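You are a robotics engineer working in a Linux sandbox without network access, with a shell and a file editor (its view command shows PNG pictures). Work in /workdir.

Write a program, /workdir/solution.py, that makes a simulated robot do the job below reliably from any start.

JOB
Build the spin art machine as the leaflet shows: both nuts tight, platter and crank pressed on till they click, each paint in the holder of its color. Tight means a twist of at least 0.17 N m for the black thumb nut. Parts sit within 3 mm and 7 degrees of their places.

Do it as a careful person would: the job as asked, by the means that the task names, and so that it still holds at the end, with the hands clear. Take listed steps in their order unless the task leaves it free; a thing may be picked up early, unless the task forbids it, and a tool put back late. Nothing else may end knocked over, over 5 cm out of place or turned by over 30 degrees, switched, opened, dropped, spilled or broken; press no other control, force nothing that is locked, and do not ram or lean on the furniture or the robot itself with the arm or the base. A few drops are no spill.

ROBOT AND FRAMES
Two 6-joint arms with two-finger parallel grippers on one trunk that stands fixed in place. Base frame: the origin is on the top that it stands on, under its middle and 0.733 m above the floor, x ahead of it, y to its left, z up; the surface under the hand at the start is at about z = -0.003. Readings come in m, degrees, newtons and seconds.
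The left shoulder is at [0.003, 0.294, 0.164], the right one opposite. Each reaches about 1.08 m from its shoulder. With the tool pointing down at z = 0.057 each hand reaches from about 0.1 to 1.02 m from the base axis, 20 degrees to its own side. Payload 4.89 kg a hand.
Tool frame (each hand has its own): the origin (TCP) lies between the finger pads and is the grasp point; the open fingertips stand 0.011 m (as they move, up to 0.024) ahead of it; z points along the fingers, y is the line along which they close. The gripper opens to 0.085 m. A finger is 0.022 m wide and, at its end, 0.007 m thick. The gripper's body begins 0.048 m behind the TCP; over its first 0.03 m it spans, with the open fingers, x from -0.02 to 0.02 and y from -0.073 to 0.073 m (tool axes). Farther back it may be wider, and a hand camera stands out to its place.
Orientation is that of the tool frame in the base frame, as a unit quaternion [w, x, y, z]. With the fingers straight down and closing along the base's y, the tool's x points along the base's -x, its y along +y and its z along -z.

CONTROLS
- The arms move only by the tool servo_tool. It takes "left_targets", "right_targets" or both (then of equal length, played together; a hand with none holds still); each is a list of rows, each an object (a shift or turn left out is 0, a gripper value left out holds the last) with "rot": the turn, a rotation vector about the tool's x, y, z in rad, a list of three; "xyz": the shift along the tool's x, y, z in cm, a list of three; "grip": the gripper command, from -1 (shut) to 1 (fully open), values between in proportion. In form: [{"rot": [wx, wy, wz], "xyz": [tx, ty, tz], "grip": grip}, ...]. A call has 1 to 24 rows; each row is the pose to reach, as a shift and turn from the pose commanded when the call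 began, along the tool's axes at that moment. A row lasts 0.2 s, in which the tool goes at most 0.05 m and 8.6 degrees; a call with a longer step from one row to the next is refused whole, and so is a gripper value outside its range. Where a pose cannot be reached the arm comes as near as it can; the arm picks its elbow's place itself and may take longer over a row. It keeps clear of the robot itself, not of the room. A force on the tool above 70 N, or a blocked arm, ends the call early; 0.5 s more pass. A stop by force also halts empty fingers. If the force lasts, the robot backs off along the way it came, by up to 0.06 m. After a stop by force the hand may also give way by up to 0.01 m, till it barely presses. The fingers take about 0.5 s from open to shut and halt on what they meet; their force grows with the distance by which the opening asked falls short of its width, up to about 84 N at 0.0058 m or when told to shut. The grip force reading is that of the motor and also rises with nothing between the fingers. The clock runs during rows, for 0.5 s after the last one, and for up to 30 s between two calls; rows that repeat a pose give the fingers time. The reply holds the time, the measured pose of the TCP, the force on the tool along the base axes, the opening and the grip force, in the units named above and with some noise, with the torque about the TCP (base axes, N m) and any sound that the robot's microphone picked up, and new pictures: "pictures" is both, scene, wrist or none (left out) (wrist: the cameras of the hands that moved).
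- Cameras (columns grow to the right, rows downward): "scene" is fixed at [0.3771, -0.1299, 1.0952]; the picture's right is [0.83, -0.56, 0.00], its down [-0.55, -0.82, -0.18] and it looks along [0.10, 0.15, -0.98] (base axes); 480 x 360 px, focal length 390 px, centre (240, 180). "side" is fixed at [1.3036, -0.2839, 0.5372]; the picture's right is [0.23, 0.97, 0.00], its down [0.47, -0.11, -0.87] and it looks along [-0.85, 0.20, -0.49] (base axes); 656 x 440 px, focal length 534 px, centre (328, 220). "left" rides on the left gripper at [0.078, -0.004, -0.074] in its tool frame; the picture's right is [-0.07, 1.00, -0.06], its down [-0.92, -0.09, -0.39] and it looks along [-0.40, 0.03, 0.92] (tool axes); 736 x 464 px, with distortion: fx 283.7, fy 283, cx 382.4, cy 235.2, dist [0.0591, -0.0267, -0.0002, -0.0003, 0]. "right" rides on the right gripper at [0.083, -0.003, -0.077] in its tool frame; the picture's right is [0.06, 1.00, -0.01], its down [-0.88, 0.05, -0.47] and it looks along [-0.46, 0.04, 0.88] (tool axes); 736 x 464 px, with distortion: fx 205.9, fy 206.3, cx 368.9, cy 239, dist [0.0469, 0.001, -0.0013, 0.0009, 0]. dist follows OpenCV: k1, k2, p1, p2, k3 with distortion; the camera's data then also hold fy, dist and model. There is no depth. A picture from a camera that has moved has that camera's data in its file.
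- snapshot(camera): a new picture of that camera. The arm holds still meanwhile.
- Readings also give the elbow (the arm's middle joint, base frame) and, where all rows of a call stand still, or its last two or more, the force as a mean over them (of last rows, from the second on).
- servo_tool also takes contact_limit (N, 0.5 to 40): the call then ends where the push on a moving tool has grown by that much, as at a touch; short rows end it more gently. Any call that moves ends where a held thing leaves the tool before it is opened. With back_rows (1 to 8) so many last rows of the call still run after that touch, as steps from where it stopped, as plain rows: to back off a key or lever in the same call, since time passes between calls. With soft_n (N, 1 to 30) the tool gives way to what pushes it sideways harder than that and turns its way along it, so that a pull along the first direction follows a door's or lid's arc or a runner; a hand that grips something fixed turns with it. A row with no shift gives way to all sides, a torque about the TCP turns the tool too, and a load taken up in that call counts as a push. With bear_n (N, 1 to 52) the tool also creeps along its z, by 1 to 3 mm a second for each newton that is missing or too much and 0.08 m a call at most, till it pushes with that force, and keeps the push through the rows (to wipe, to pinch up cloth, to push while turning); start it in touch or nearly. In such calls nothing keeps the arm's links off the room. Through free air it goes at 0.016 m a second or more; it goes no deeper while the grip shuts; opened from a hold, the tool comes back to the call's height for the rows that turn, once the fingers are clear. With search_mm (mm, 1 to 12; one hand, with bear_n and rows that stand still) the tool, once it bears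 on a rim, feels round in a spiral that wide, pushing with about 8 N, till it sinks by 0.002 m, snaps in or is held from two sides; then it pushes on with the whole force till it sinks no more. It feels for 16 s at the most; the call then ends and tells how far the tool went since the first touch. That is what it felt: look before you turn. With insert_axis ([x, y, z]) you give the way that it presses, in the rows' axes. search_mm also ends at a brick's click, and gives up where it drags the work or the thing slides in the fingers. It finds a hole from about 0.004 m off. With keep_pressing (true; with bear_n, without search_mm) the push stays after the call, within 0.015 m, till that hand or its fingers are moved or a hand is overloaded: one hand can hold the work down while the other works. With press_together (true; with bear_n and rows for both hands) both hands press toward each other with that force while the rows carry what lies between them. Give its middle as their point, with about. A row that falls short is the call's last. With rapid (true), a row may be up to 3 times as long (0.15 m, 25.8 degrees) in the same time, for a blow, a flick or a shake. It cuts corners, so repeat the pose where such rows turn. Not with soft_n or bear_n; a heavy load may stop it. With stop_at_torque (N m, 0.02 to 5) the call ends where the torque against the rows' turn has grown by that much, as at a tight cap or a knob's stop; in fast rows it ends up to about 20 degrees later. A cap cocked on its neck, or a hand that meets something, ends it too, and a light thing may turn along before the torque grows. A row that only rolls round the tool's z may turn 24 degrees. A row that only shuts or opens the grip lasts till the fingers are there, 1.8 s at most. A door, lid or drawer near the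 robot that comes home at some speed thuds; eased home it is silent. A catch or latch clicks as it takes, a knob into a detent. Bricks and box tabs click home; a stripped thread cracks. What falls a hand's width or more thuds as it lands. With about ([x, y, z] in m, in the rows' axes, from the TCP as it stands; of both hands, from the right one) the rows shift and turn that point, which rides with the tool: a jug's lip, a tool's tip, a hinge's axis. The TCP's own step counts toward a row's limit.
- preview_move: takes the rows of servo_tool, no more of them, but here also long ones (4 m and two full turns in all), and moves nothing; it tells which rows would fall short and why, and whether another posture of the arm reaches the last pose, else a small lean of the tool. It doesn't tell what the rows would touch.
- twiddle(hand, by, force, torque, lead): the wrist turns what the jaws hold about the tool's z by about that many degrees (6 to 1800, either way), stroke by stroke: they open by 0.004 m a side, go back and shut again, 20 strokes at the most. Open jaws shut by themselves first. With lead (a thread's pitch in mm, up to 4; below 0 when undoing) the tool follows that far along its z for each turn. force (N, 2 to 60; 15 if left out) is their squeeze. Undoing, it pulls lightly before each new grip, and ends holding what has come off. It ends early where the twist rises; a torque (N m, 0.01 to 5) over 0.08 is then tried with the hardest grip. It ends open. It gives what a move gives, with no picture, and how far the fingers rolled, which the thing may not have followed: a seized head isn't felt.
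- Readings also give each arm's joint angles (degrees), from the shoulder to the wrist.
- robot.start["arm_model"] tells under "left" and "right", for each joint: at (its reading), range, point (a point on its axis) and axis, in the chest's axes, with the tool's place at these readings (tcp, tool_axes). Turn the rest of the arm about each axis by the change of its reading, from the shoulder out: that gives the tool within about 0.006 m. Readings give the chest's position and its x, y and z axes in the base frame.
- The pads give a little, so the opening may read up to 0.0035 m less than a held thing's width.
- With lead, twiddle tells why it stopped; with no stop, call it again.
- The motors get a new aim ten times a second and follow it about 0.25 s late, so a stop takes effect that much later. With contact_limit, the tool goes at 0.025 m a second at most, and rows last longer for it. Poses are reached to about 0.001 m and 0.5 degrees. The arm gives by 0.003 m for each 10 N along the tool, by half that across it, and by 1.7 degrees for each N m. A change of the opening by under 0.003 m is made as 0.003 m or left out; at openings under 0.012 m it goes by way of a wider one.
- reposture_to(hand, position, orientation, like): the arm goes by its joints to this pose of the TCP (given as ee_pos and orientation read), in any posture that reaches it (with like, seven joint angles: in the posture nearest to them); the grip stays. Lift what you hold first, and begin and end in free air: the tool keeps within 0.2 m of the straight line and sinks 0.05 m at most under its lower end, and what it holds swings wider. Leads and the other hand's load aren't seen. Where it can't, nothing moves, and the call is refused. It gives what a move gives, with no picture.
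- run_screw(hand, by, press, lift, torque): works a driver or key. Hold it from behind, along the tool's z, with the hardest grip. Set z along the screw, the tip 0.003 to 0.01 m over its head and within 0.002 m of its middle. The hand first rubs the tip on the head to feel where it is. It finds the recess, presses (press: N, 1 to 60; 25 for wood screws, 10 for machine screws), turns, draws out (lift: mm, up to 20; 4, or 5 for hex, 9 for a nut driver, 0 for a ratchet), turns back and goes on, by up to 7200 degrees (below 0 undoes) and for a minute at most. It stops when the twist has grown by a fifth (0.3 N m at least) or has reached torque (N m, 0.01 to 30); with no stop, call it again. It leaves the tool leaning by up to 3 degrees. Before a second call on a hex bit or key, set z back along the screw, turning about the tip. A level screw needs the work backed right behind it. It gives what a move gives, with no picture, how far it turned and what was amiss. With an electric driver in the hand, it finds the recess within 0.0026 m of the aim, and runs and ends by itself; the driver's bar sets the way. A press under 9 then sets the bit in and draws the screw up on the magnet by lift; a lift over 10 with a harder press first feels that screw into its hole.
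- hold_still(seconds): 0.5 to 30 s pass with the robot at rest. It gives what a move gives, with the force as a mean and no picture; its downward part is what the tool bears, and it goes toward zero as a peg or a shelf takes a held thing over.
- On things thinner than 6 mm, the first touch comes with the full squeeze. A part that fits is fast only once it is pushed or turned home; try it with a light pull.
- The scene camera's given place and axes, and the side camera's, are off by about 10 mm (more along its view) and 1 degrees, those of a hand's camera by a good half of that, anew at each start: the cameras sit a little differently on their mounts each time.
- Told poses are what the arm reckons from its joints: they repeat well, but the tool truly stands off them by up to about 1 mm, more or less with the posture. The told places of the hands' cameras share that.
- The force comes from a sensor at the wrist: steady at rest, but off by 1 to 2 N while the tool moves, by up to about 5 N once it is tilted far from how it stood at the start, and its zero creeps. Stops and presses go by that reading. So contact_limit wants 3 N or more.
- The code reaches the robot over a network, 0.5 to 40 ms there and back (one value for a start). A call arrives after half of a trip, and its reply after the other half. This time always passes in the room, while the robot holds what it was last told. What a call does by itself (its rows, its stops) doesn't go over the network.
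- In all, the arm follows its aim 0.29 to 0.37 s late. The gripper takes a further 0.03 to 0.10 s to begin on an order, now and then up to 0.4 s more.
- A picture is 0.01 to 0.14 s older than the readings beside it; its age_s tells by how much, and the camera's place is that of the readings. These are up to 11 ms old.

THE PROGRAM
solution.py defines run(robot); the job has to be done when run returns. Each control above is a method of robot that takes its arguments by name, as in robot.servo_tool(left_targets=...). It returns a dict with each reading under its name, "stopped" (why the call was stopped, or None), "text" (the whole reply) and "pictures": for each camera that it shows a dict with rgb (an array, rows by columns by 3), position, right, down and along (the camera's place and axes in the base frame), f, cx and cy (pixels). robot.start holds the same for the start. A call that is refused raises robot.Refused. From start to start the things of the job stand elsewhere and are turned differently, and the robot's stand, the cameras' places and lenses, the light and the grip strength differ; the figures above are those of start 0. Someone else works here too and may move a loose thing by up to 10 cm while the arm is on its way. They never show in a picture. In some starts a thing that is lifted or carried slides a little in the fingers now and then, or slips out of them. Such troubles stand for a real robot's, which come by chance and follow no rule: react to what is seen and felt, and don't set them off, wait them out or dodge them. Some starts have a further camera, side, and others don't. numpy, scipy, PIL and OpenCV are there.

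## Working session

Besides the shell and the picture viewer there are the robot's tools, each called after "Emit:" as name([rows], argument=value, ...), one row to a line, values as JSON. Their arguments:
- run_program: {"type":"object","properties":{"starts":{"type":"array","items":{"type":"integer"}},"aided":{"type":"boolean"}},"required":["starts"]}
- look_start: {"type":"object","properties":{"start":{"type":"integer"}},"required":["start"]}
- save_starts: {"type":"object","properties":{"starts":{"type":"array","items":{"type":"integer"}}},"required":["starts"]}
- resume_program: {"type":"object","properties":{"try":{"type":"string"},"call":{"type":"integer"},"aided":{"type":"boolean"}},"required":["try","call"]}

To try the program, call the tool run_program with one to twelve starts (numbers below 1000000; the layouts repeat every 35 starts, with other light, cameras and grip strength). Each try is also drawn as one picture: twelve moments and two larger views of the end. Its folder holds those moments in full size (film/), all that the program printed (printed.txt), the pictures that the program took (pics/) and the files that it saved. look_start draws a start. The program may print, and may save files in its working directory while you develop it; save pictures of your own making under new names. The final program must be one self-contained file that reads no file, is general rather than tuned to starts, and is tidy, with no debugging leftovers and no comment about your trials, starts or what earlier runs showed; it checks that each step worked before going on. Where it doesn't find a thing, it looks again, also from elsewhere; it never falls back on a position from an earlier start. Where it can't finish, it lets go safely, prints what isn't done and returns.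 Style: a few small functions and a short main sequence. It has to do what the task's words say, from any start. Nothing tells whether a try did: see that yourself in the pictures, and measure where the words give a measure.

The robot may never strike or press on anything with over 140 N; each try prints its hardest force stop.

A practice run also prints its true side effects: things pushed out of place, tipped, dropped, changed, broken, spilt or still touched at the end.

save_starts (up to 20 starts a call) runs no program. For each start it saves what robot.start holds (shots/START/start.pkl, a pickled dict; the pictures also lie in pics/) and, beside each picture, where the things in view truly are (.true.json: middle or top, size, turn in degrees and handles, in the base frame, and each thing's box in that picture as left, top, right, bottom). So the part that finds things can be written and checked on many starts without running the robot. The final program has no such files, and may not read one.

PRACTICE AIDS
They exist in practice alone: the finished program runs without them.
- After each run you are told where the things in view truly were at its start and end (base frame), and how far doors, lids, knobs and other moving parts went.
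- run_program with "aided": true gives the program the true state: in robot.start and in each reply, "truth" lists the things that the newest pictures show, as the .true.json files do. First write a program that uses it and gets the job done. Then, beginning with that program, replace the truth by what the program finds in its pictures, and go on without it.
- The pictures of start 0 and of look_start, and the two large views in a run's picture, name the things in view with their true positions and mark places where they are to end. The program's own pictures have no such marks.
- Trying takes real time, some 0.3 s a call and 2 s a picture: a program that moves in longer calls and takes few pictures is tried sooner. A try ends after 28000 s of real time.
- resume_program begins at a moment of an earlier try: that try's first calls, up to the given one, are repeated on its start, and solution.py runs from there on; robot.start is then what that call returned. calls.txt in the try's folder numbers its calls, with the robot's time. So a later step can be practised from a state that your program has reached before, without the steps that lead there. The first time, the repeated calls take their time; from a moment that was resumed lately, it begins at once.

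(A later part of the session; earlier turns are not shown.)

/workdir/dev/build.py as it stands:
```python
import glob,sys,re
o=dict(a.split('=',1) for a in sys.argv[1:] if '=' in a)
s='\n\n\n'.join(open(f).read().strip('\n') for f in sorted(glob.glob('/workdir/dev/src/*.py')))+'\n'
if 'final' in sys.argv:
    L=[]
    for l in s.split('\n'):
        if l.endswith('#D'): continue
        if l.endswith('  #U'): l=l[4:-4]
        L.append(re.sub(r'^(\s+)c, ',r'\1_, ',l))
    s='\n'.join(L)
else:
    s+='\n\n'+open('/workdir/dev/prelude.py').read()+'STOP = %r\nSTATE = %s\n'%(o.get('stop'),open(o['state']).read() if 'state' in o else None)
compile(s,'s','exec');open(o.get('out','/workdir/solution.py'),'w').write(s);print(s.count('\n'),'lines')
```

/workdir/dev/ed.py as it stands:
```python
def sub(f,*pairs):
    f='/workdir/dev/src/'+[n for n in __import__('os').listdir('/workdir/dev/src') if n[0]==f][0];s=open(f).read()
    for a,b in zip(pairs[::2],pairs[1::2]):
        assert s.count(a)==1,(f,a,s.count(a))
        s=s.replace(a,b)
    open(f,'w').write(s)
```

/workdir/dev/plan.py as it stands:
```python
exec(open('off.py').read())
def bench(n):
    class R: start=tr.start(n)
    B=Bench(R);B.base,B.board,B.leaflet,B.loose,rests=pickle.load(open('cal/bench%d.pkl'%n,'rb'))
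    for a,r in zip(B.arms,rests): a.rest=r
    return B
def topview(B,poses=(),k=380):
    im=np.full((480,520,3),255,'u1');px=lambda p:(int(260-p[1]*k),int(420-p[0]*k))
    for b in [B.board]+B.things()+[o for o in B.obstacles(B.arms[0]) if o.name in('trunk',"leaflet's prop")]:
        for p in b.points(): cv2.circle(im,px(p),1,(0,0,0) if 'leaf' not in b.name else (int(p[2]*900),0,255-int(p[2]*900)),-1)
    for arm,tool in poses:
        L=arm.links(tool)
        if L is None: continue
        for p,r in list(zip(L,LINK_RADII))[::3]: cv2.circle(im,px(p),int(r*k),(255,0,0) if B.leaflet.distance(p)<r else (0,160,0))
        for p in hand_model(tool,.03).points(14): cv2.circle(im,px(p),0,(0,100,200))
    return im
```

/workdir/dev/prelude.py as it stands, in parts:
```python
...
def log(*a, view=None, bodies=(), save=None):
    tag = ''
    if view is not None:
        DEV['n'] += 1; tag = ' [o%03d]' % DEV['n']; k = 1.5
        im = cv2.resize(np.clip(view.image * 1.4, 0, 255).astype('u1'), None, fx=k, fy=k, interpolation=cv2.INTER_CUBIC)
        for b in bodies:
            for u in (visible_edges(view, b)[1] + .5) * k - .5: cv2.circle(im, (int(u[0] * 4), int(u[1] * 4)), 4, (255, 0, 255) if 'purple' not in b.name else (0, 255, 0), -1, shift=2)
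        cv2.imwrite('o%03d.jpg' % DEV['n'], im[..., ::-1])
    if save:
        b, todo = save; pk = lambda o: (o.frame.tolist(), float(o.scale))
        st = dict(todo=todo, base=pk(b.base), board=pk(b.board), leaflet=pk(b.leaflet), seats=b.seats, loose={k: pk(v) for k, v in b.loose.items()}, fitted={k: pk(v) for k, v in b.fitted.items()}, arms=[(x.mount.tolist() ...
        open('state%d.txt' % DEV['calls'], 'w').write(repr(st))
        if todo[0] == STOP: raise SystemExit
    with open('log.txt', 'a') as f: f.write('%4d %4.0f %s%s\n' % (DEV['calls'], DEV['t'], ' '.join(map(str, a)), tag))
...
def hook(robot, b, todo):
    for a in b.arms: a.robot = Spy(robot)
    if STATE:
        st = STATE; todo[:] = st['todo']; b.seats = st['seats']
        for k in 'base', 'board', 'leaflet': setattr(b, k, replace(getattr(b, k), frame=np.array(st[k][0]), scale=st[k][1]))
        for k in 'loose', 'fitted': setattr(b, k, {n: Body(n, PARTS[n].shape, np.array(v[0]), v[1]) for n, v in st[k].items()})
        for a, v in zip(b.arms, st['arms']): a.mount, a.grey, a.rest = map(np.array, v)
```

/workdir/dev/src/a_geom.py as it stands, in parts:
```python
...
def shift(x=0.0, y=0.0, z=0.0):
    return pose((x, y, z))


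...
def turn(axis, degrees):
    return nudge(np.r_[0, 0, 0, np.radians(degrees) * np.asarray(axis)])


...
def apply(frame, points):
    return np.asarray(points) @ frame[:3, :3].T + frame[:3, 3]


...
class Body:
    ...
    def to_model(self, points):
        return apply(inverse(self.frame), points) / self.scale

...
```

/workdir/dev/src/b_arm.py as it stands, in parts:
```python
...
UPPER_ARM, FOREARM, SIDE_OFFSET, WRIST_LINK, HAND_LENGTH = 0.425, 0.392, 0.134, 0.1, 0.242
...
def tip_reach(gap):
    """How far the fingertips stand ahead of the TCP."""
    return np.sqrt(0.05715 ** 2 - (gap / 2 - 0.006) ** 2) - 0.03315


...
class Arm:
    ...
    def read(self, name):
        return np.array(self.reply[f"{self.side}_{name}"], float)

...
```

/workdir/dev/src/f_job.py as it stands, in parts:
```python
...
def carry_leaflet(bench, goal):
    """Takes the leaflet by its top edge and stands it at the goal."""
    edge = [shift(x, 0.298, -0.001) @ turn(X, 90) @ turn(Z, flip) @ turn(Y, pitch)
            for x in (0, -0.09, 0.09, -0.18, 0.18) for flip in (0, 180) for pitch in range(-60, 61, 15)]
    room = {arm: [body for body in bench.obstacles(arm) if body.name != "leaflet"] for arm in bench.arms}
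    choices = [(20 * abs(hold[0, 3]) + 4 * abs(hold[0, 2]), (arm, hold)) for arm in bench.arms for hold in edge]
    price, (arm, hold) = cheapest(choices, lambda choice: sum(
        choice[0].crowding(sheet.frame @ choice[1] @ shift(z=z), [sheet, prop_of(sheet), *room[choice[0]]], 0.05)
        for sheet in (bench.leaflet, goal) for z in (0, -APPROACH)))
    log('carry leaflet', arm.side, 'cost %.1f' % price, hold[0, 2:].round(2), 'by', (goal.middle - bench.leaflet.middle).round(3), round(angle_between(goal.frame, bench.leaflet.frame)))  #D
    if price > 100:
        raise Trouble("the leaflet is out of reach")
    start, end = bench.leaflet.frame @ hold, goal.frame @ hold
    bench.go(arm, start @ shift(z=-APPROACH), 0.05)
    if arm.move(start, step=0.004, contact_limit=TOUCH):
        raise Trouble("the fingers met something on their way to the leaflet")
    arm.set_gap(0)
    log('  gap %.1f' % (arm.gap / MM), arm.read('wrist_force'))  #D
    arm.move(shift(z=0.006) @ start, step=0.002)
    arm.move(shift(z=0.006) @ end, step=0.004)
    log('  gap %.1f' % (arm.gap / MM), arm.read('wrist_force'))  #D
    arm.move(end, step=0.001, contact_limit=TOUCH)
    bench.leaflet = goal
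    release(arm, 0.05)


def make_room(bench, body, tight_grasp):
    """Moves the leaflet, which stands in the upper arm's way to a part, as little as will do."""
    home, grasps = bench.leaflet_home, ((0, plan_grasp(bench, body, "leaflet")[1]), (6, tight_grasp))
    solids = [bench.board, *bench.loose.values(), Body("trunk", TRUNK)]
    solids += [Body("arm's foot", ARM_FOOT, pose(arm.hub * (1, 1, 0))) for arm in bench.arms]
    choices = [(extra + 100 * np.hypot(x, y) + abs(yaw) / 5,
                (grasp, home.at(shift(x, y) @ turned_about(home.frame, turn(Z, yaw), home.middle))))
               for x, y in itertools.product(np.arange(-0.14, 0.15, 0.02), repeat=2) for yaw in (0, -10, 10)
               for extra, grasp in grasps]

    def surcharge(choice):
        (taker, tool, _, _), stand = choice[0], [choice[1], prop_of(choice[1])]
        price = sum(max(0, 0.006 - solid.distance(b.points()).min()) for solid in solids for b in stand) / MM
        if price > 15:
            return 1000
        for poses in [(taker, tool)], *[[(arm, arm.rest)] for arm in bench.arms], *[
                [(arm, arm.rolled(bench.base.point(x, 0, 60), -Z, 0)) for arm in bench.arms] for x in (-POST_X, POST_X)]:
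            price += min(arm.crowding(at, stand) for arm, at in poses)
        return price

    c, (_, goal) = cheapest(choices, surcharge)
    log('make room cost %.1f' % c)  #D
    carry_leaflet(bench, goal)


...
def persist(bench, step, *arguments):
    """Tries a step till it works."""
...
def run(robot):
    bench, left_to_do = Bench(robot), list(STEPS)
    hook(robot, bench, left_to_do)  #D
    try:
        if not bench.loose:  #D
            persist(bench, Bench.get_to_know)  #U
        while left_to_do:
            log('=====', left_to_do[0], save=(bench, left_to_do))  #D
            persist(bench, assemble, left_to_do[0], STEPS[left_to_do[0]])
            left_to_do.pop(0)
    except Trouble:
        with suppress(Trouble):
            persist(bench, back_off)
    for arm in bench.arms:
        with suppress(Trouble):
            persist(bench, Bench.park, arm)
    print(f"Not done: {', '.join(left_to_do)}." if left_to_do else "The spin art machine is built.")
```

View /workdir/dev/v.png

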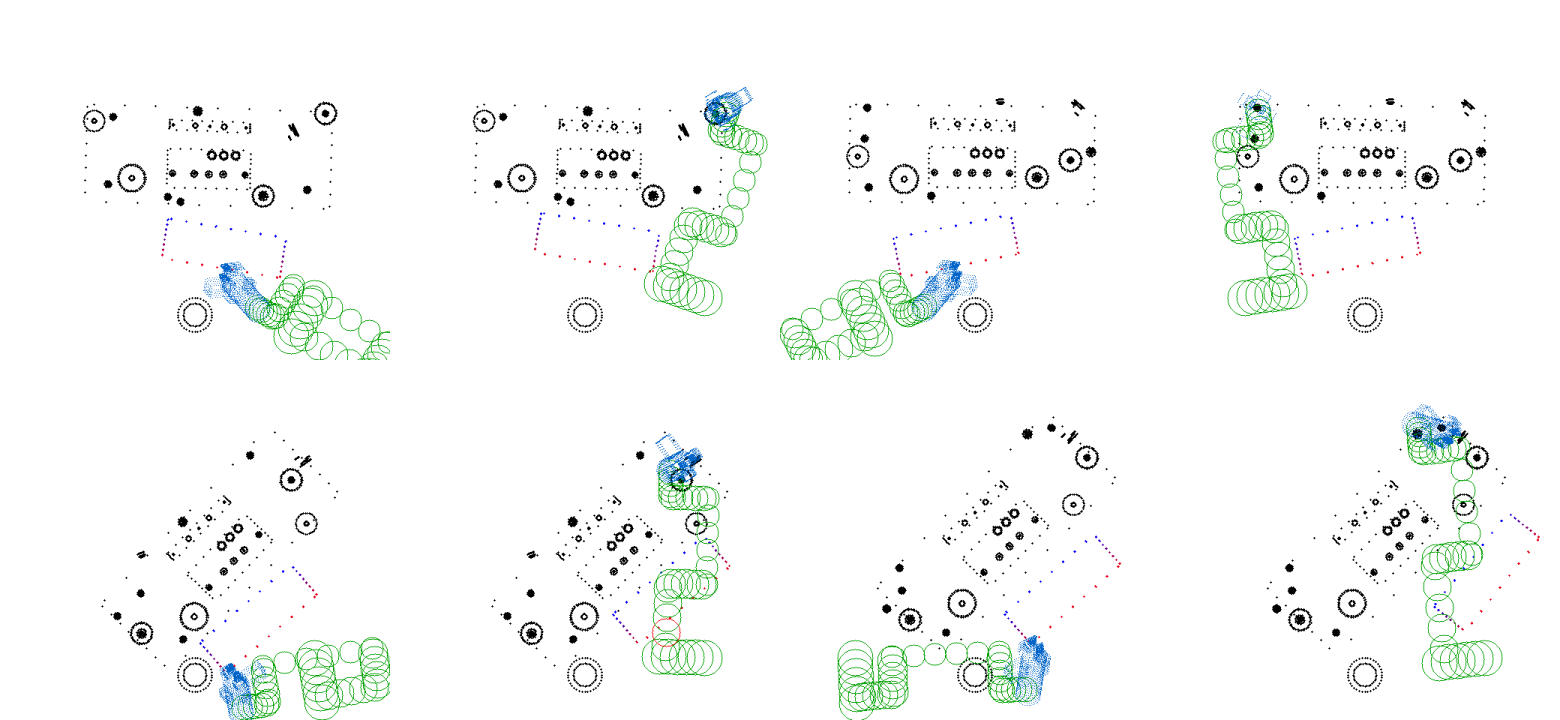

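```bash
cd /workdir/dev; python - <<'E'
from ed import sub
sub('f','''    edge = [shift(x, 0.298, -0.001) @ turn(X, 90) @ turn(Z, flip) @ turn(Y, pitch)
            for x in (0, -0.09, 0.09, -0.18, 0.18) for flip in (0, 180) for pitch in range(-60, 61, 15)]
''','''    edge = [shift(x, 0.275, -0.001) @ turn(X, 90) @ turn(Z, flip) @ turn(Y, pitch) @ shift(z=-tip_reach(0))
            for x in (0, -0.09, 0.09, -0.185, 0.185) for flip in (0, 180) for pitch in range(-90, 91, 15)]
''',"20 * abs(hold[0, 3]) + 4 * abs(hold[0, 2])","10 * abs(hold[0, 3]) - 30 * apply(bench.leaflet.frame @ hold, -HAND_LENGTH * Z)[0] + bench.random.random()",
"np.arange(-0.14, 0.15, 0.02)","np.arange(-0.22, 0.23, 0.02)",
"        if price > 15:\n","        if price > 15 or abs(bench.board.to_model(stand[0].middle)[0]) > 300:\n",
'''            left_to_do.pop(0)
''','''            left_to_do.pop(0)
        if bench.leaflet is not bench.leaflet_home:
            persist(bench, carry_leaflet, bench.leaflet_home)
''')
s=open('prelude.py').read().replace("leaflet=pk(b.leaflet),","leaflet=pk(b.leaflet), leaflet_home=pk(b.leaflet_home),").replace("for k in 'base', 'board', 'leaflet':","for k in 'base', 'board', 'leaflet', 'leaflet_home':").replace("        for k in 'loose'","        if st['leaflet'] == st['leaflet_home']: b.leaflet = b.leaflet_home\n        for k in 'loose'")
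open('prelude.py','w').write(s)
E
python t14.py 0; python build.py
```

```text
1
  4.068060874938965
  grasp orange gear at [ 0.7065 -0.4578  0.0043] tilt 0 right cost 7.6 pitch 0 tooltilt 0 gripz 28 crowd 0.0
  make room cost 6.6
  carry leaflet left cost -2.1 [-0.5   0.01] by [0.02 0.06 0.  ] 0
  grasp orange gear at [ 0.7065 -0.4578  0.0043] tilt 0 right cost 8.5 pitch 12 tooltilt 12 gripz 28 crowd 0.0
9
  1.7231793403625488
  grasp second nut at [0.7275 0.3781 0.0108] tilt 0 left cost 7.4 pitch 0 tooltilt 0 gripz 4 crowd 0.0
  make room cost 4.0
  carry leaflet left cost -2.5 [ 0.5 -0.1] by [-0.   -0.04  0.  ] 0
  grasp second nut at [0.7275 0.3781 0.0108] tilt 0 left cost 7.4 pitch 0 tooltilt 0 gripz 4 crowd 0.0
19
  10.840407133102417
  grasp crank at [ 0.7532 -0.4011  0.0098] tilt 93 right cost 17.4 pitch 54 tooltilt 39 gripz 10 crowd 0.0
  make room cost 29.2
  carry leaflet left cost 154.8 [-0.87  0.21] by [ 0.16 -0.22  0.  ] 10
  grasp crank at [ 0.7532 -0.4011  0.0098] tilt 93 right cost 17.5 pitch 62 tooltilt 31 gripz 15 crowd 0.0
30
  6.166901111602783
  grasp crank at [ 0.8407 -0.3537  0.0141] tilt 89 right cost 27.5 pitch 62 tooltilt 31 gripz 15 crowd 2.3
  make room cost 15.4
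  carry leaflet left cost 39.9 [-0.71  0.11] by [ 0.06 -0.12  0.  ] 10
  grasp crank at [ 0.8407 -0.3537  0.0141] tilt 89 right cost 27.4 pitch 62 tooltilt 31 gripz 15 crowd 2.3
1478 lines
```

View /workdir/dev/v.png

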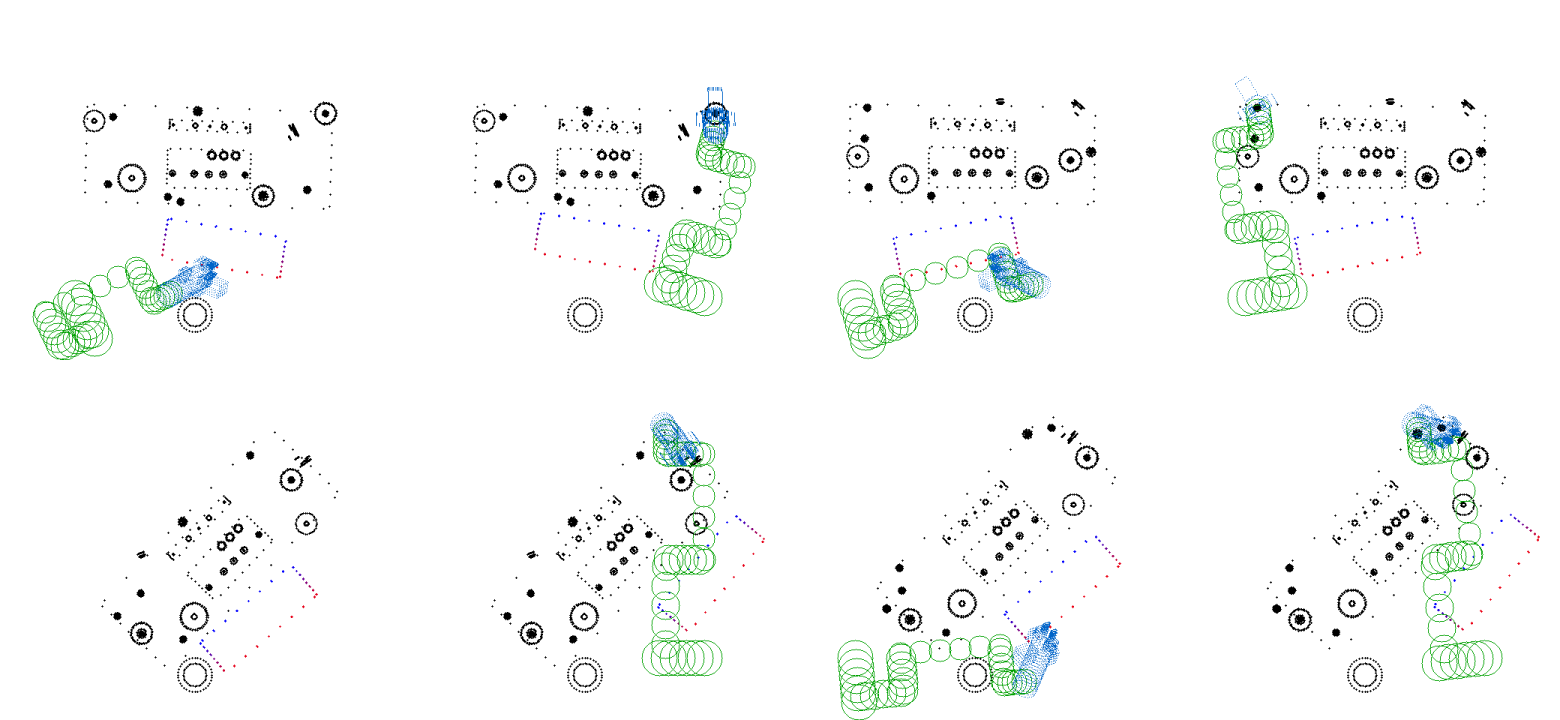

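Emit:
run_program(starts=[4,7,14,15,16,22,2,13,12,1,9,31], aided=true)

```text
start 4: the program ran to its end; ended at 742 s after 379 calls; force stops 0; side effects: none; picture: runs/011_start4/film.png
truly, at the start (base frame, m): spin art base middle [0.509, 0.003, 0.043], turned 97.0 degrees; purple gear middle [0.715, 0.031, 0.039], turned -45.0 degrees; green gear middle [0.501, -0.224, 0.025], turned 13.0 degrees; orange gear middle [0.551, -0.418, 0.039], turned 78.0 degrees; gear bridge middle [0.658, 0.021, 0.015], turned 96.0 degrees; splash guard middle [0.443, 0.237, 0.025], turned 161.0 degrees; red paint dropper middle [0.645, 0.387, 0.039], turned -49.0 degrees; yellow paint dropper middle [0.69, 0.22, 0.039], turned 51.0 degrees; blue paint dropper middle [0.627, 0.342, 0.039], turned -38.0 degrees; black thumb nut middle [0.466, -0.339, 0.018], turned -168.0 degrees; black thumb nut middle [0.652, 0.433, 0.018], turned -71.0 degrees; white platter middle [0.468, 0.406, 0.023], turned 120.0 degrees; red crank middle [0.678, -0.269, 0.018], turned -57.0 degrees; grey work board middle [0.554, 0.008, 0.004], turned 97.0 degrees; spin art leaflet middle [0.234, -0.107, 0.131], turned 92.0 degrees
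truly, at the end (base frame, m): spin art base middle [0.509, 0.003, 0.043], turned 97.0 degrees; purple gear middle [0.484, 0.053, 0.054], turned 118.0 degrees; green gear middle [0.49, 0.001, 0.04], turned 115.0 degrees; orange gear middle [0.496, -0.052, 0.054], turned 129.0 degrees; gear bridge middle [0.49, 0.001, 0.061], turned 97.0 degrees; splash guard middle [0.443, 0.237, 0.025], turned 161.0 degrees; red paint dropper middle [0.645, 0.387, 0.039], turned -49.0 degrees; yellow paint dropper middle [0.69, 0.22, 0.039], turned 51.0 degrees; blue paint dropper middle [0.627, 0.342, 0.039], turned -38.0 degrees; black thumb nut middle [0.488, -0.273, 0.018], turned 95.0 degrees; black thumb nut middle [0.652, 0.433, 0.018], turned -71.0 degrees; white platter middle [0.468, 0.406, 0.023], turned 120.0 degrees; red crank middle [0.678, -0.269, 0.018], turned -57.0 degrees
Trying again: the first nut does not sit right in the fingers
Trying again: the first nut does not sit right in the fingers
Trying again: the first nut does not sit right in the fingers
Trying again: the right arm was stopped: stopped in row 14 (right hand): the held thing left the tool; the commanded pose is now the measured one
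Trying again: the first nut does not sit right in the fingers
Trying again: the first nut does not sit right in the fingers
Trying again: the fingers met something on their way to the first nut
Not done: first nut, second nut, splash guard, crank, platter, red paint, yellow paint, blue paint.

start 7: the program ran to its end; ended at 1243 s after 526 calls; force stops 0; side effects: none; picture: runs/011_start7/film.png
truly, at the start (base frame, m): spin art base middle [0.549, 0.009, 0.044], turned 94.0 degrees; purple gear middle [0.765, -0.272, 0.039], turned -94.0 degrees; green gear middle [0.51, -0.336, 0.025], turned 144.0 degrees; orange gear middle [0.698, -0.408, 0.039], turned -170.0 degrees; gear bridge middle [0.698, 0.02, 0.015], turned 93.0 degrees; splash guard middle [0.494, 0.252, 0.025], turned -122.0 degrees; red paint dropper middle [0.498, 0.432, 0.039], turned 39.0 degrees; yellow paint dropper middle [0.747, 0.12, 0.039], turned -91.0 degrees; blue paint dropper middle [0.666, 0.432, 0.039], turned -105.0 degrees; black thumb nut middle [0.575, -0.287, 0.018], turned -174.0 degrees; black thumb nut middle [0.577, 0.44, 0.018], turned 108.0 degrees; white platter middle [0.537, 0.369, 0.023], turned 94.0 degrees; red crank middle [0.471, -0.244, 0.019], turned 86.0 degrees; grey work board middle [0.593, 0.012, 0.004], turned 94.0 degrees; spin art leaflet middle [0.274, 0.068, 0.131], turned 91.0 degrees
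truly, at the end (base frame, m): spin art base middle [0.541, 0.008, 0.044], turned 93.0 degrees; purple gear middle [0.519, 0.06, 0.055], turned -1.0 degrees; green gear middle [0.522, 0.007, 0.041], turned 118.0 degrees; orange gear middle [0.525, -0.045, 0.055], turned 42.0 degrees; gear bridge middle [0.522, 0.007, 0.061], turned 93.0 degrees; splash guard middle [0.518, 0.06, 0.081], turned -118.0 degrees; red paint dropper middle [0.597, -0.086, 0.055], turned 176.0 degrees; yellow paint dropper middle [0.594, -0.042, 0.055], turned 77.0 degrees; blue paint dropper middle [0.592, 0.001, 0.055], turned -177.0 degrees; black thumb nut middle [0.529, -0.125, 0.074], turned -3.0 degrees; black thumb nut middle [0.514, 0.139, 0.074], turned 119.0 degrees; white platter middle [0.519, 0.06, 0.089], turned 98.0 degrees; red crank middle [0.524, -0.03, 0.092], turned 94.0 degrees
The spin art machine is built.

start 14: the program ran to its end; ended at 1188 s after 471 calls; force stops 0; side effects: none; picture: runs/011_start14/film.png
truly, at the start (base frame, m): spin art base middle [0.491, -0.016, 0.035], turned 96.0 degrees; purple gear middle [0.569, -0.428, 0.031], turned 64.0 degrees; green gear middle [0.401, -0.345, 0.017], turned -93.0 degrees; orange gear middle [0.555, -0.357, 0.031], turned 103.0 degrees; gear bridge middle [0.64, -0.001, 0.008], turned 95.0 degrees; splash guard middle [0.422, 0.237, 0.017], turned -150.0 degrees; red paint dropper middle [0.626, 0.394, 0.031], turned -17.0 degrees; yellow paint dropper middle [0.565, 0.383, 0.031], turned -102.0 degrees; blue paint dropper middle [0.602, 0.311, 0.031], turned 42.0 degrees; black thumb nut middle [0.681, -0.292, 0.01], turned 159.0 degrees; black thumb nut middle [0.669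, 0.212, 0.01], turned -175.0 degrees; white platter middle [0.422, 0.388, 0.015], turned 150.0 degrees; red crank middle [0.684, -0.362, 0.011], turned 111.0 degrees; grey work board middle [0.536, -0.012, -0.003], turned 96.0 degrees; spin art leaflet middle [0.185, -0.035, 0.124], turned 98.0 degrees
truly, at the end (base frame, m): spin art base middle [0.491, -0.016, 0.035], turned 94.0 degrees; purple gear middle [0.469, 0.033, 0.046], turned 37.0 degrees; green gear middle [0.473, -0.018, 0.032], turned -103.0 degrees; orange gear middle [0.477, -0.068, 0.046], turned -177.0 degrees; gear bridge middle [0.473, -0.018, 0.052], turned 94.0 degrees; splash guard middle [0.469, 0.034, 0.071], turned -113.0 degrees; red paint dropper middle [0.626, 0.394, 0.031], turned -17.0 degrees; yellow paint dropper middle [0.565, 0.383, 0.031], turned -102.0 degrees; blue paint dropper middle [0.602, 0.311, 0.031], turned 42.0 degrees; black thumb nut middle [0.482, -0.145, 0.064], turned 132.0 degrees; black thumb nut middle [0.464, 0.11, 0.064], turned -157.0 degrees; white platter middle [0.422, 0.388, 0.015], turned 150.0 degrees; red crank middle [0.684, -0.362, 0.011], turned 111.0 degrees
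Trying again: the left arm was stopped: stopped in row 7 (left hand): the held thing left the tool; the commanded pose is now the measured one
Trying again: the splash guard has moved
Trying again: the left arm was stopped: out of reach
Trying again: the fingers met something on their way to the crank
Trying again: the left arm was stopped: out of reach
Trying again: the left arm was stopped: out of reach
Trying again: the left arm was stopped: out of reach
Trying again: the left arm was stopped: out of reach
Trying again: the fingers met something on their way to the crank
Not done: crank, platter, red paint, yellow paint, blue paint.

start 15: the program ran to its end; ended at 1288 s after 544 calls; force stops 0; side effects: none; picture: runs/011_start15/film.png
truly, at the start (base frame, m): spin art base middle [0.482, -0.011, 0.044], turned 92.0 degrees; purple gear middle [0.662, -0.336, 0.039], turned 119.0 degrees; green gear middle [0.414, -0.295, 0.026], turned 57.0 degrees; orange gear middle [0.482, -0.412, 0.039], turned -92.0 degrees; gear bridge middle [0.632, -0.005, 0.016], turned 91.0 degrees; splash guard middle [0.411, 0.275, 0.025], turned -98.0 degrees; red paint dropper middle [0.65, 0.387, 0.039], turned -18.0 degrees; yellow paint dropper middle [0.548, 0.217, 0.039], turned 92.0 degrees; blue paint dropper middle [0.678, 0.105, 0.039], turned -113.0 degrees; black thumb nut middle [0.693, -0.152, 0.019], turned -72.0 degrees; black thumb nut middle [0.672, 0.291, 0.019], turned 160.0 degrees; white platter middle [0.559, 0.387, 0.023], turned 88.0 degrees; red crank middle [0.676, -0.285, 0.019], turned 73.0 degrees; grey work board middle [0.527, -0.009, 0.005], turned 92.0 degrees
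truly, at the end (base frame, m): spin art base middle [0.481, -0.011, 0.044], turned 92.0 degrees; purple gear middle [0.46, 0.04, 0.054], turned -75.0 degrees; green gear middle [0.462, -0.011, 0.041], turned -50.0 degrees; orange gear middle [0.463, -0.063, 0.054], turned 120.0 degrees; gear bridge middle [0.462, -0.011, 0.061], turned 92.0 degrees; splash guard middle [0.411, 0.275, 0.025], turned -98.0 degrees; red paint dropper middle [0.65, 0.387, 0.039], turned -18.0 degrees; yellow paint dropper middle [0.548, 0.217, 0.039], turned 92.0 degrees; blue paint dropper middle [0.678, 0.105, 0.039], turned -113.0 degrees; black thumb nut middle [0.466, -0.141, 0.073], turned 96.0 degrees; black thumb nut middle [0.455, 0.102, 0.077], turned -11.0 degrees; white platter middle [0.559, 0.387, 0.023], turned 88.0 degrees; red crank middle [0.676, -0.285, 0.019], turned 73.0 degrees
Trying again: the second nut is not on its seat
Trying again: the second nut is not to be found
Trying again: the right arm was stopped: out of reach
Trying again: the right arm was stopped: out of reach
Trying again: the right arm was stopped: out of reach
Trying again: the right arm was stopped: out of reach
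Trying again: the right arm was stopped: out of reach
Not done: second nut, splash guard, crank, platter, red paint, yellow paint, blue paint.

start 16: the program ran to its end; ended at 1303 s after 579 calls; force stops 0; side effects: none; picture: runs/011_start16/film.png
truly, at the start (base frame, m): spin art base middle [0.475, -0.031, 0.039], turned 89.0 degrees; purple gear middle [0.683, -0.338, 0.035], turned -139.0 degrees; green gear middle [0.564, 0.397, 0.021], turned 8.0 degrees; orange gear middle [0.46, -0.435, 0.035], turned -11.0 degrees; gear bridge middle [0.625, -0.032, 0.011], turned 88.0 degrees; splash guard middle [0.441, 0.23, 0.021], turned 51.0 degrees; red paint dropper middle [0.417, 0.323, 0.035], turned -86.0 degrees; yellow paint dropper middle [0.431, 0.362, 0.035], turned 102.0 degrees; blue paint dropper middle [0.657, 0.325, 0.035], turned -23.0 degrees; black thumb nut middle [0.557, -0.203, 0.014], turned 55.0 degrees; black thumb nut middle [0.706, 0.275, 0.002], turned 154.0 degrees; white platter middle [0.369, -0.287, 0.019], turned 154.0 degrees; red crank middle [0.601, -0.392, 0.014], turned -48.0 degrees; grey work board middle [0.52, -0.031, 0.001], turned 89.0 degrees; spin art leaflet middle [0.226, -0.006, 0.127], turned 87.0 degrees
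truly, at the end (base frame, m): spin art base middle [0.471, -0.03, 0.039], turned 89.0 degrees; purple gear middle [0.453, 0.021, 0.05], turned -57.0 degrees; green gear middle [0.452, -0.03, 0.036], turned 60.0 degrees; orange gear middle [0.452, -0.081, 0.05], turned -133.0 degrees; gear bridge middle [0.452, -0.03, 0.056], turned -91.0 degrees; splash guard middle [0.454, 0.021, 0.075], turned 79.0 degrees; red paint dropper middle [0.518, -0.125, 0.05], turned -41.0 degrees; yellow paint dropper middle [0.519, -0.083, 0.05], turned 101.0 degrees; blue paint dropper middle [0.52, -0.04, 0.05], turned 34.0 degrees; black thumb nut middle [0.45, -0.158, 0.068], turned 126.0 degrees; black thumb nut middle [0.454, 0.098, 0.068], turned 134.0 degrees; white platter middle [0.453, 0.021, 0.082], turned -42.0 degrees; red crank middle [0.452, -0.066, 0.086], turned 90.0 degrees
Trying again: the base is not to be made out
The spin art machine is built.

start 22: the program ran to its end; ended at 568 s after 300 calls; force stops 0; side effects: none; picture: runs/011_start22/film.png
truly, at the start (base frame, m): spin art base middle [0.479, 0.034, 0.042], turned 92.0 degrees; purple gear middle [0.434, -0.309, 0.037], turned 63.0 degrees; green gear middle [0.646, -0.375, 0.023], turned 4.0 degrees; orange gear middle [0.495, -0.379, 0.037], turned 99.0 degrees; gear bridge middle [0.628, 0.04, 0.012], turned 91.0 degrees; splash guard middle [0.414, 0.29, 0.022], turned -27.0 degrees; red paint dropper middle [0.68, 0.282, 0.037], turned 147.0 degrees; yellow paint dropper middle [0.642, 0.463, 0.037], turned 150.0 degrees; blue paint dropper middle [0.449, 0.392, 0.037], turned -64.0 degrees; black thumb nut middle [0.689, 0.043, 0.015], turned -125.0 degrees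; black thumb nut middle [0.364, 0.132, 0.015], turned -129.0 degrees; white platter middle [0.543, 0.453, 0.02], turned -140.0 degrees; red crank middle [0.418, -0.217, 0.016], turned 115.0 degrees; grey work board middle [0.524, 0.036, 0.001], turned 92.0 degrees; spin art leaflet middle [0.202, 0.048, 0.128], turned 85.0 degrees
truly, at the end (base frame, m): spin art base middle [0.479, 0.035, 0.042], turned 92.0 degrees; purple gear middle [0.457, 0.088, 0.053], turned 38.0 degrees; green gear middle [0.459, 0.034, 0.039], turned -82.0 degrees; orange gear middle [0.545, -0.246, 0.037], turned -166.0 degrees; gear bridge middle [0.628, 0.04, 0.012], turned 91.0 degrees; splash guard middle [0.414, 0.29, 0.022], turned -27.0 degrees; red paint dropper middle [0.68, 0.282, 0.037], turned 147.0 degrees; yellow paint dropper middle [0.642, 0.463, 0.037], turned 150.0 degrees; blue paint dropper middle [0.449, 0.392, 0.037], turned -64.0 degrees; black thumb nut middle [0.689, 0.043, 0.015], turned -125.0 degrees; black thumb nut middle [0.364, 0.132, 0.015], turned -129.0 degrees; white platter middle [0.543, 0.453, 0.02], turned -140.0 degrees; red crank middle [0.418, -0.217, 0.016], turned 115.0 degrees
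Trying again: the orange gear has moved
Trying again: the orange gear does not sit right in the fingers
Trying again: the orange gear does not sit right in the fingers
Trying again: the orange gear does not sit right in the fingers
Trying again: the orange gear does not sit right in the fingers
Trying again: the orange gear does not sit right in the fingers
Trying again: the orange gear does not sit right in the fingers
Not done: orange gear, bridge, first nut, second nut, splash guard, crank, platter, red paint, yellow paint, blue paint.

start 2: the program ran to its end; ended at 3328 s after 1569 calls; force stops 0; side effects: none; picture: runs/011_start2/film.png
truly, at the start (base frame, m): spin art base middle [0.534, -0.066, 0.036], turned 86.0 degrees; purple gear middle [0.694, -0.374, 0.032], turned -94.0 degrees; green gear middle [0.436, -0.318, 0.018], turned 142.0 degrees; orange gear middle [0.461, -0.443, 0.032], turned -127.0 degrees; gear bridge middle [0.684, -0.077, 0.007], turned 85.0 degrees; splash guard middle [0.511, 0.18, 0.017], turned 10.0 degrees; red paint dropper middle [0.724, 0.243, 0.032], turned 117.0 degrees; yellow paint dropper middle [0.753, 0.026, 0.032], turned -123.0 degrees; blue paint dropper middle [0.8, 0.175, 0.002], turned -96.0 degrees; black thumb nut middle [0.731, -0.085, 0.01], turned -133.0 degrees; black thumb nut middle [0.665, 0.355, 0.01], turned 62.0 degrees; white platter middle [0.744, 0.356, 0.014], turned -14.0 degrees; red crank middle [0.691, -0.416, 0.011], turned 9.0 degrees; spin art leaflet middle [0.247, 0.04, 0.123], turned 82.0 degrees; grey work board middle [0.579, -0.069, -0.003], turned 86.0 degrees
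truly, at the end (base frame, m): spin art base middle [0.531, -0.064, 0.036], turned 85.0 degrees; purple gear middle [0.516, -0.01, 0.047], turned -171.0 degrees; green gear middle [0.511, -0.063, 0.033], turned 154.0 degrees; orange gear middle [0.507, -0.115, 0.047], turned 75.0 degrees; gear bridge middle [0.512, -0.063, 0.054], turned 85.0 degrees; splash guard middle [0.516, -0.01, 0.074], turned 36.0 degrees; red paint dropper middle [0.724, 0.243, 0.032], turned 117.0 degrees; yellow paint dropper middle [0.753, 0.026, 0.032], turned -123.0 degrees; blue paint dropper middle [0.8, 0.175, 0.002], turned -96.0 degrees; black thumb nut middle [0.5, -0.196, 0.067], turned 56.0 degrees; black thumb nut middle [0.523, 0.07, 0.067], turned 120.0 degrees; white platter middle [0.516, -0.009, 0.083], turned -15.0 degrees; red crank middle [0.509, -0.1, 0.085], turned 85.0 degrees
Trying again: the bridge does not sit right in the fingers
Trying again: the right arm was stopped: stopped in row 6 (right hand): the held thing left the tool; the commanded pose is now the measured one
Trying again: the platter is not on its seat
Trying again: the platter is not to be found
Trying again: the platter is not to be found
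Trying again: the platter is not to be found
Trying again: the platter is not to be found
Trying again: the platter is not to be found
Trying again: the platter is not to be found
Not done: platter, red paint, yellow paint, blue paint.

start 13: the program did not end by itself; ended at 126 s after 89 calls; force stops 0; side effects: none; picture: runs/011_start13/film.png
truly, at the start (base frame, m): spin art base middle [0.506, -0.056, 0.039], turned 91.0 degrees; purple gear middle [0.715, -0.327, 0.035], turned 84.0 degrees; green gear middle [0.567, 0.33, 0.02], turned 11.0 degrees; orange gear middle [0.47, -0.405, 0.035], turned 46.0 degrees; gear bridge middle [0.656, -0.053, 0.01], turned 90.0 degrees; splash guard middle [0.47, 0.236, 0.02], turned -57.0 degrees; red paint dropper middle [0.41, 0.317, 0.035], turned 38.0 degrees; yellow paint dropper middle [0.339, 0.082, 0.005], turned -86.0 degrees; blue paint dropper middle [0.636, 0.356, 0.035], turned 120.0 degrees; black thumb nut middle [0.674, -0.374, 0.013], turned -123.0 degrees; black thumb nut middle [0.726, 0.293, 0.001], turned 59.0 degrees; white platter middle [0.397, -0.262, 0.018], turned -143.0 degrees; red crank middle [0.641, -0.468, 0.013], turned 76.0 degrees; grey work board middle [0.551, -0.055, -0.001], turned 91.0 degrees; spin art leaflet middle [0.208, 0.005, 0.126], turned 87.0 degrees
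truly, at the end (base frame, m): spin art base middle [0.506, -0.056, 0.039], turned 91.0 degrees; purple gear middle [0.715, -0.327, 0.035], turned 84.0 degrees; green gear middle [0.567, 0.33, 0.02], turned 11.0 degrees; orange gear middle [0.47, -0.405, 0.035], turned 46.0 degrees; gear bridge middle [0.656, -0.053, 0.01], turned 90.0 degrees; splash guard middle [0.47, 0.236, 0.02], turned -57.0 degrees; red paint dropper middle [0.41, 0.317, 0.035], turned 38.0 degrees; yellow paint dropper middle [0.339, 0.082, 0.005], turned -86.0 degrees; blue paint dropper middle [0.636, 0.356, 0.035], turned 120.0 degrees; black thumb nut middle [0.674, -0.374, 0.013], turned -123.0 degrees; black thumb nut middle [0.726, 0.293, 0.001], turned 59.0 degrees; white platter middle [0.397, -0.262, 0.018], turned -143.0 degrees; red crank middle [0.641, -0.468, 0.013], turned 76.0 degrees; purple t-shirt middle [0.355, 0.495, 0.025], its own corners (two of the hem, then the upper outer ends) [[0.442, 0.505, -0.006], [0.368, 0.49, -0.006], [0.307, 0.593, -0.006], [0.415, 0.421, -0.006]], the middle of its top edge [0.267, 0.52, -0.005], 21% lying open; grey work board middle [0.551, -0.055, -0.001], turned 91.0 degrees

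start 12: the program ran to its end; ended at 2428 s after 1043 calls; force stops 0; side effects: none; picture: runs/011_start12/film.png
truly, at the start (base frame, m): spin art base middle [0.528, 0.032, 0.036], turned 93.0 degrees; purple gear middle [0.525, -0.358, 0.032], turned -96.0 degrees; green gear middle [0.742, -0.285, 0.017], turned 126.0 degrees; orange gear middle [0.427, -0.199, 0.032], turned 99.0 degrees; gear bridge middle [0.678, 0.04, 0.007], turned 92.0 degrees; splash guard middle [0.475, 0.266, 0.017], turned 127.0 degrees; red paint dropper middle [0.746, 0.236, 0.02], turned -39.0 degrees; yellow paint dropper middle [0.534, 0.476, 0.02], turned 152.0 degrees; blue paint dropper middle [0.656, 0.372, 0.032], turned -21.0 degrees; black thumb nut middle [0.487, -0.299, 0.01], turned -23.0 degrees; black thumb nut middle [0.764, 0.156, 0.002], turned 84.0 degrees; white platter middle [0.465, 0.387, 0.015], turned -139.0 degrees; red crank middle [0.701, -0.358, 0.011], turned -148.0 degrees; grey work board middle [0.573, 0.035, -0.004], turned 93.0 degrees; spin art leaflet middle [0.226, 0.016, 0.123], turned 85.0 degrees
truly, at the end (base frame, m): spin art base middle [0.527, 0.032, 0.036], turned 93.0 degrees; purple gear middle [0.505, 0.085, 0.047], turned -10.0 degrees; green gear middle [0.507, 0.032, 0.033], turned 10.0 degrees; orange gear middle [0.51, -0.022, 0.047], turned -139.0 degrees; gear bridge middle [0.508, 0.031, 0.054], turned 92.0 degrees; splash guard middle [0.475, 0.266, 0.017], turned 127.0 degrees; red paint dropper middle [0.746, 0.236, 0.02], turned -39.0 degrees; yellow paint dropper middle [0.534, 0.476, 0.02], turned 152.0 degrees; blue paint dropper middle [0.656, 0.372, 0.032], turned -21.0 degrees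; black thumb nut middle [0.513, -0.103, 0.067], turned 2.0 degrees; black thumb nut middle [0.492, 0.132, 0.067], turned -122.0 degrees; white platter middle [0.465, 0.387, 0.015], turned -139.0 degrees; red crank middle [0.701, -0.358, 0.011], turned -148.0 degrees
Trying again: the second nut does not sit right in the fingers
Trying again: the base is not to be made out
Trying again: the second nut is not on its seat
Trying again: the second nut is not to be found
Trying again: the second nut has moved
Trying again: the second nut is not to be found
Trying again: the second nut has moved
Not done: second nut, splash guard, crank, platter, red paint, yellow paint, blue paint.

start 1: the program ran to its end; ended at 314 s after 180 calls; force stops 0; side effects: none; picture: runs/011_start1/film.png
truly, at the start (base frame, m): spin art base middle [0.513, -0.049, 0.036], turned 89.0 degrees; purple gear middle [0.715, -0.01, 0.032], turned -29.0 degrees; green gear middle [0.418, -0.24, 0.019], turned 26.0 degrees; orange gear middle [0.707, -0.458, 0.032], turned 51.0 degrees; gear bridge middle [0.662, -0.052, 0.009], turned 88.0 degrees; splash guard middle [0.48, 0.222, 0.018], turned 164.0 degrees; red paint dropper middle [0.414, 0.095, 0.032], turned -43.0 degrees; yellow paint dropper middle [0.397, 0.051, 0.032], turned -10.0 degrees; blue paint dropper middle [0.695, 0.287, 0.032], turned -112.0 degrees; black thumb nut middle [0.44, -0.395, 0.012], turned 77.0 degrees; black thumb nut middle [0.459, 0.305, 0.012], turned 98.0 degrees; white platter middle [0.681, 0.353, 0.016], turned -159.0 degrees; red crank middle [0.642, -0.338, 0.012], turned -154.0 degrees; spin art leaflet middle [0.206, -0.103, 0.125], turned 78.0 degrees; grey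 work board middle [0.558, -0.05, -0.002], turned 89.0 degrees
truly, at the end (base frame, m): spin art base middle [0.513, -0.048, 0.036], turned 89.0 degrees; purple gear middle [0.496, 0.003, 0.047], turned -4.0 degrees; green gear middle [0.495, -0.047, 0.033], turned 53.0 degrees; orange gear middle [0.707, -0.458, 0.032], turned 51.0 degrees; gear bridge middle [0.662, -0.052, 0.009], turned 88.0 degrees; splash guard middle [0.48, 0.222, 0.018], turned 164.0 degrees; red paint dropper middle [0.414, 0.095, 0.032], turned -43.0 degrees; yellow paint dropper middle [0.397, 0.051, 0.032], turned -10.0 degrees; blue paint dropper middle [0.695, 0.287, 0.032], turned -112.0 degrees; black thumb nut middle [0.44, -0.395, 0.012], turned 77.0 degrees; black thumb nut middle [0.459, 0.305, 0.012], turned 98.0 degrees; white platter middle [0.681, 0.353, 0.016], turned -159.0 degrees; red crank middle [0.642, -0.338, 0.012], turned -154.0 degrees
Trying again: the left arm was stopped: stopped in row 6 (left hand): the arm was blocked (upper arm on something outside); the commanded pose is now the measured one
Trying again: the left arm was stopped: stopped in row 6 (left hand): the arm was blocked (upper arm on something outside); the commanded pose is now the measured one
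Trying again: the left arm was stopped: stopped in row 6 (left hand): the arm was blocked (upper arm on something outside); the commanded pose is now the measured one
Trying again: the left arm was stopped: stopped in row 6 (left hand): the arm was blocked (upper arm on something outside); the commanded pose is now the measured one
Trying again: the left arm was stopped: stopped in row 6 (left hand): the arm was blocked (upper arm on something outside); the commanded pose is now the measured one
Trying again: the left arm was stopped: stopped in row 5 (left hand): the arm was blocked (upper arm on something outside); the commanded pose is now the measured one
Trying again: the left arm was stopped: stopped in row 6 (left hand): the arm was blocked (upper arm on something outside); the commanded pose is now the measured one
Not done: orange gear, bridge, first nut, second nut, splash guard, crank, platter, red paint, yellow paint, blue paint.

start 9: the program did not end by itself; ended at 123 s after 89 calls; force stops 0; side effects: none; picture: runs/011_start9/film.png
truly, at the start (base frame, m): spin art base middle [0.517, 0.011, 0.043], turned 89.0 degrees; purple gear middle [0.571, -0.407, 0.039], turned 177.0 degrees; green gear middle [0.482, -0.217, 0.025], turned 0.0 degrees; orange gear middle [0.543, -0.335, 0.039], turned 96.0 degrees; gear bridge middle [0.667, 0.009, 0.015], turned 88.0 degrees; splash guard middle [0.476, 0.249, 0.024], turned -158.0 degrees; red paint dropper middle [0.447, 0.374, 0.039], turned -36.0 degrees; yellow paint dropper middle [0.418, 0.153, 0.039], turned 65.0 degrees; blue paint dropper middle [0.619, 0.388, 0.039], turned 90.0 degrees; black thumb nut middle [0.748, -0.089, 0.009], turned -83.0 degrees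; black thumb nut middle [0.727, 0.377, 0.017], turned -133.0 degrees; white platter middle [0.556, 0.412, 0.022], turned 44.0 degrees; red crank middle [0.727, -0.355, 0.012], turned -131.0 degrees; grey work board middle [0.562, 0.01, 0.004], turned 89.0 degrees; spin art leaflet middle [0.219, 0.064, 0.13], turned 102.0 degrees
truly, at the end (base frame, m): spin art base middle [0.517, 0.011, 0.043], turned 89.0 degrees; purple gear middle [0.571, -0.407, 0.039], turned 177.0 degrees; green gear middle [0.482, -0.217, 0.025], turned 0.0 degrees; orange gear middle [0.543, -0.335, 0.039], turned 96.0 degrees; gear bridge middle [0.667, 0.009, 0.015], turned 88.0 degrees; splash guard middle [0.476, 0.249, 0.024], turned -158.0 degrees; red paint dropper middle [0.447, 0.374, 0.039], turned -36.0 degrees; yellow paint dropper middle [0.418, 0.153, 0.039], turned 65.0 degrees; blue paint dropper middle [0.619, 0.388, 0.039], turned 90.0 degrees; black thumb nut middle [0.748, -0.089, 0.009], turned -83.0 degrees; black thumb nut middle [0.727, 0.377, 0.017], turned -133.0 degrees; white platter middle [0.556, 0.412, 0.022], turned 44.0 degrees; red crank middle [0.727, -0.355, 0.012], turned -131.0 degrees; grey work board middle [0.562, 0.01, 0.004], turned 89.0 degrees; spin art leaflet middle [0.219, 0.064, 0.13], turned 102.0 degrees; purple t-shirt middle [0.384, 0.561, 0.03], its own corners (two of the hem, then the upper outer ends) [[0.471, 0.569, -0.001], [0.397, 0.555, -0.001], [0.338, 0.66, -0.001], [0.442, 0.485, -0.001]], the middle of its top edge [0.296, 0.587, -0.001], 21% lying open

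start 31: the program ran to its end; ended at 1020 s after 399 calls; force stops 0; side effects: none; picture: runs/011_start31/film.png
truly, at the start (base frame, m): spin art base middle [0.51, 0.036, 0.04], turned 94.0 degrees; purple gear middle [0.733, -0.257, 0.035], turned 93.0 degrees; green gear middle [0.474, -0.242, 0.022], turned 130.0 degrees; orange gear middle [0.637, -0.378, 0.035], turned 177.0 degrees; gear bridge middle [0.66, 0.047, 0.012], turned 93.0 degrees; splash guard middle [0.455, 0.263, 0.022], turned 155.0 degrees; red paint dropper middle [0.394, 0.179, 0.035], turned -48.0 degrees; yellow paint dropper middle [0.656, 0.434, 0.035], turned 148.0 degrees; blue paint dropper middle [0.706, 0.243, 0.035], turned -98.0 degrees; black thumb nut middle [0.587, -0.184, 0.015], turned 94.0 degrees; black thumb nut middle [0.361, 0.228, 0.006], turned -68.0 degrees; white platter middle [0.5, 0.423, 0.02], turned -84.0 degrees; red crank middle [0.704, -0.219, 0.016], turned -176.0 degrees; grey work board middle [0.555, 0.039, 0.002], turned 94.0 degrees; spin art leaflet middle [0.231, -0.058, 0.128], turned 101.0 degrees
truly, at the end (base frame, m): spin art base middle [0.502, 0.041, 0.04], turned 92.0 degrees; purple gear middle [0.481, 0.091, 0.05], turned 90.0 degrees; green gear middle [0.483, 0.04, 0.037], turned 161.0 degrees; orange gear middle [0.485, -0.01, 0.05], turned -168.0 degrees; gear bridge middle [0.483, 0.04, 0.057], turned 92.0 degrees; splash guard middle [0.48, 0.09, 0.075], turned 173.0 degrees; red paint dropper middle [0.395, 0.179, 0.035], turned -48.0 degrees; yellow paint dropper middle [0.656, 0.434, 0.035], turned 148.0 degrees; blue paint dropper middle [0.706, 0.243, 0.035], turned -98.0 degrees; black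 thumb nut middle [0.488, -0.086, 0.069], turned 171.0 degrees; black thumb nut middle [0.478, 0.167, 0.069], turned -1.0 degrees; white platter middle [0.501, 0.423, 0.02], turned -84.0 degrees; red crank middle [0.511, -0.226, 0.023], turned 140.0 degrees; spin art leaflet middle [0.231, -0.058, 0.128], turned 101.0 degrees; grey work board middle [0.555, 0.039, 0.002], turned 94.0 degrees
Trying again: the right arm was stopped: out of reach
Trying again: the right arm was stopped: out of reach
Trying again: the right arm was stopped: out of reach
Trying again: the right arm was stopped: out of reach
Trying again: the right arm was stopped: out of reach
Trying again: the right arm was stopped: out of reach
Trying again: the right arm was stopped: out of reach
Trying again: the right arm was stopped: out of reach
Trying again: the right arm was stopped: out of reach
Trying again: the right arm was stopped: out of reach
Trying again: the right arm was stopped: out of reach
Trying again: the right arm was stopped: out of reach
Trying again: the right arm was stopped: out of reach
Trying again: the right arm was stopped: out of reach
Trying again: the right arm was stopped: out of reach
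Trying again: the right arm was stopped: out of reach
Trying again: the right arm was stopped: out of reach
Trying again: the right arm was stopped: out of reach
Trying again: the right arm was stopped: out of reach
Trying again: the right arm was stopped: out of reach
Trying again: the right arm was stopped: out of reach
Not done: crank, platter, red paint, yellow paint, blue paint.
```

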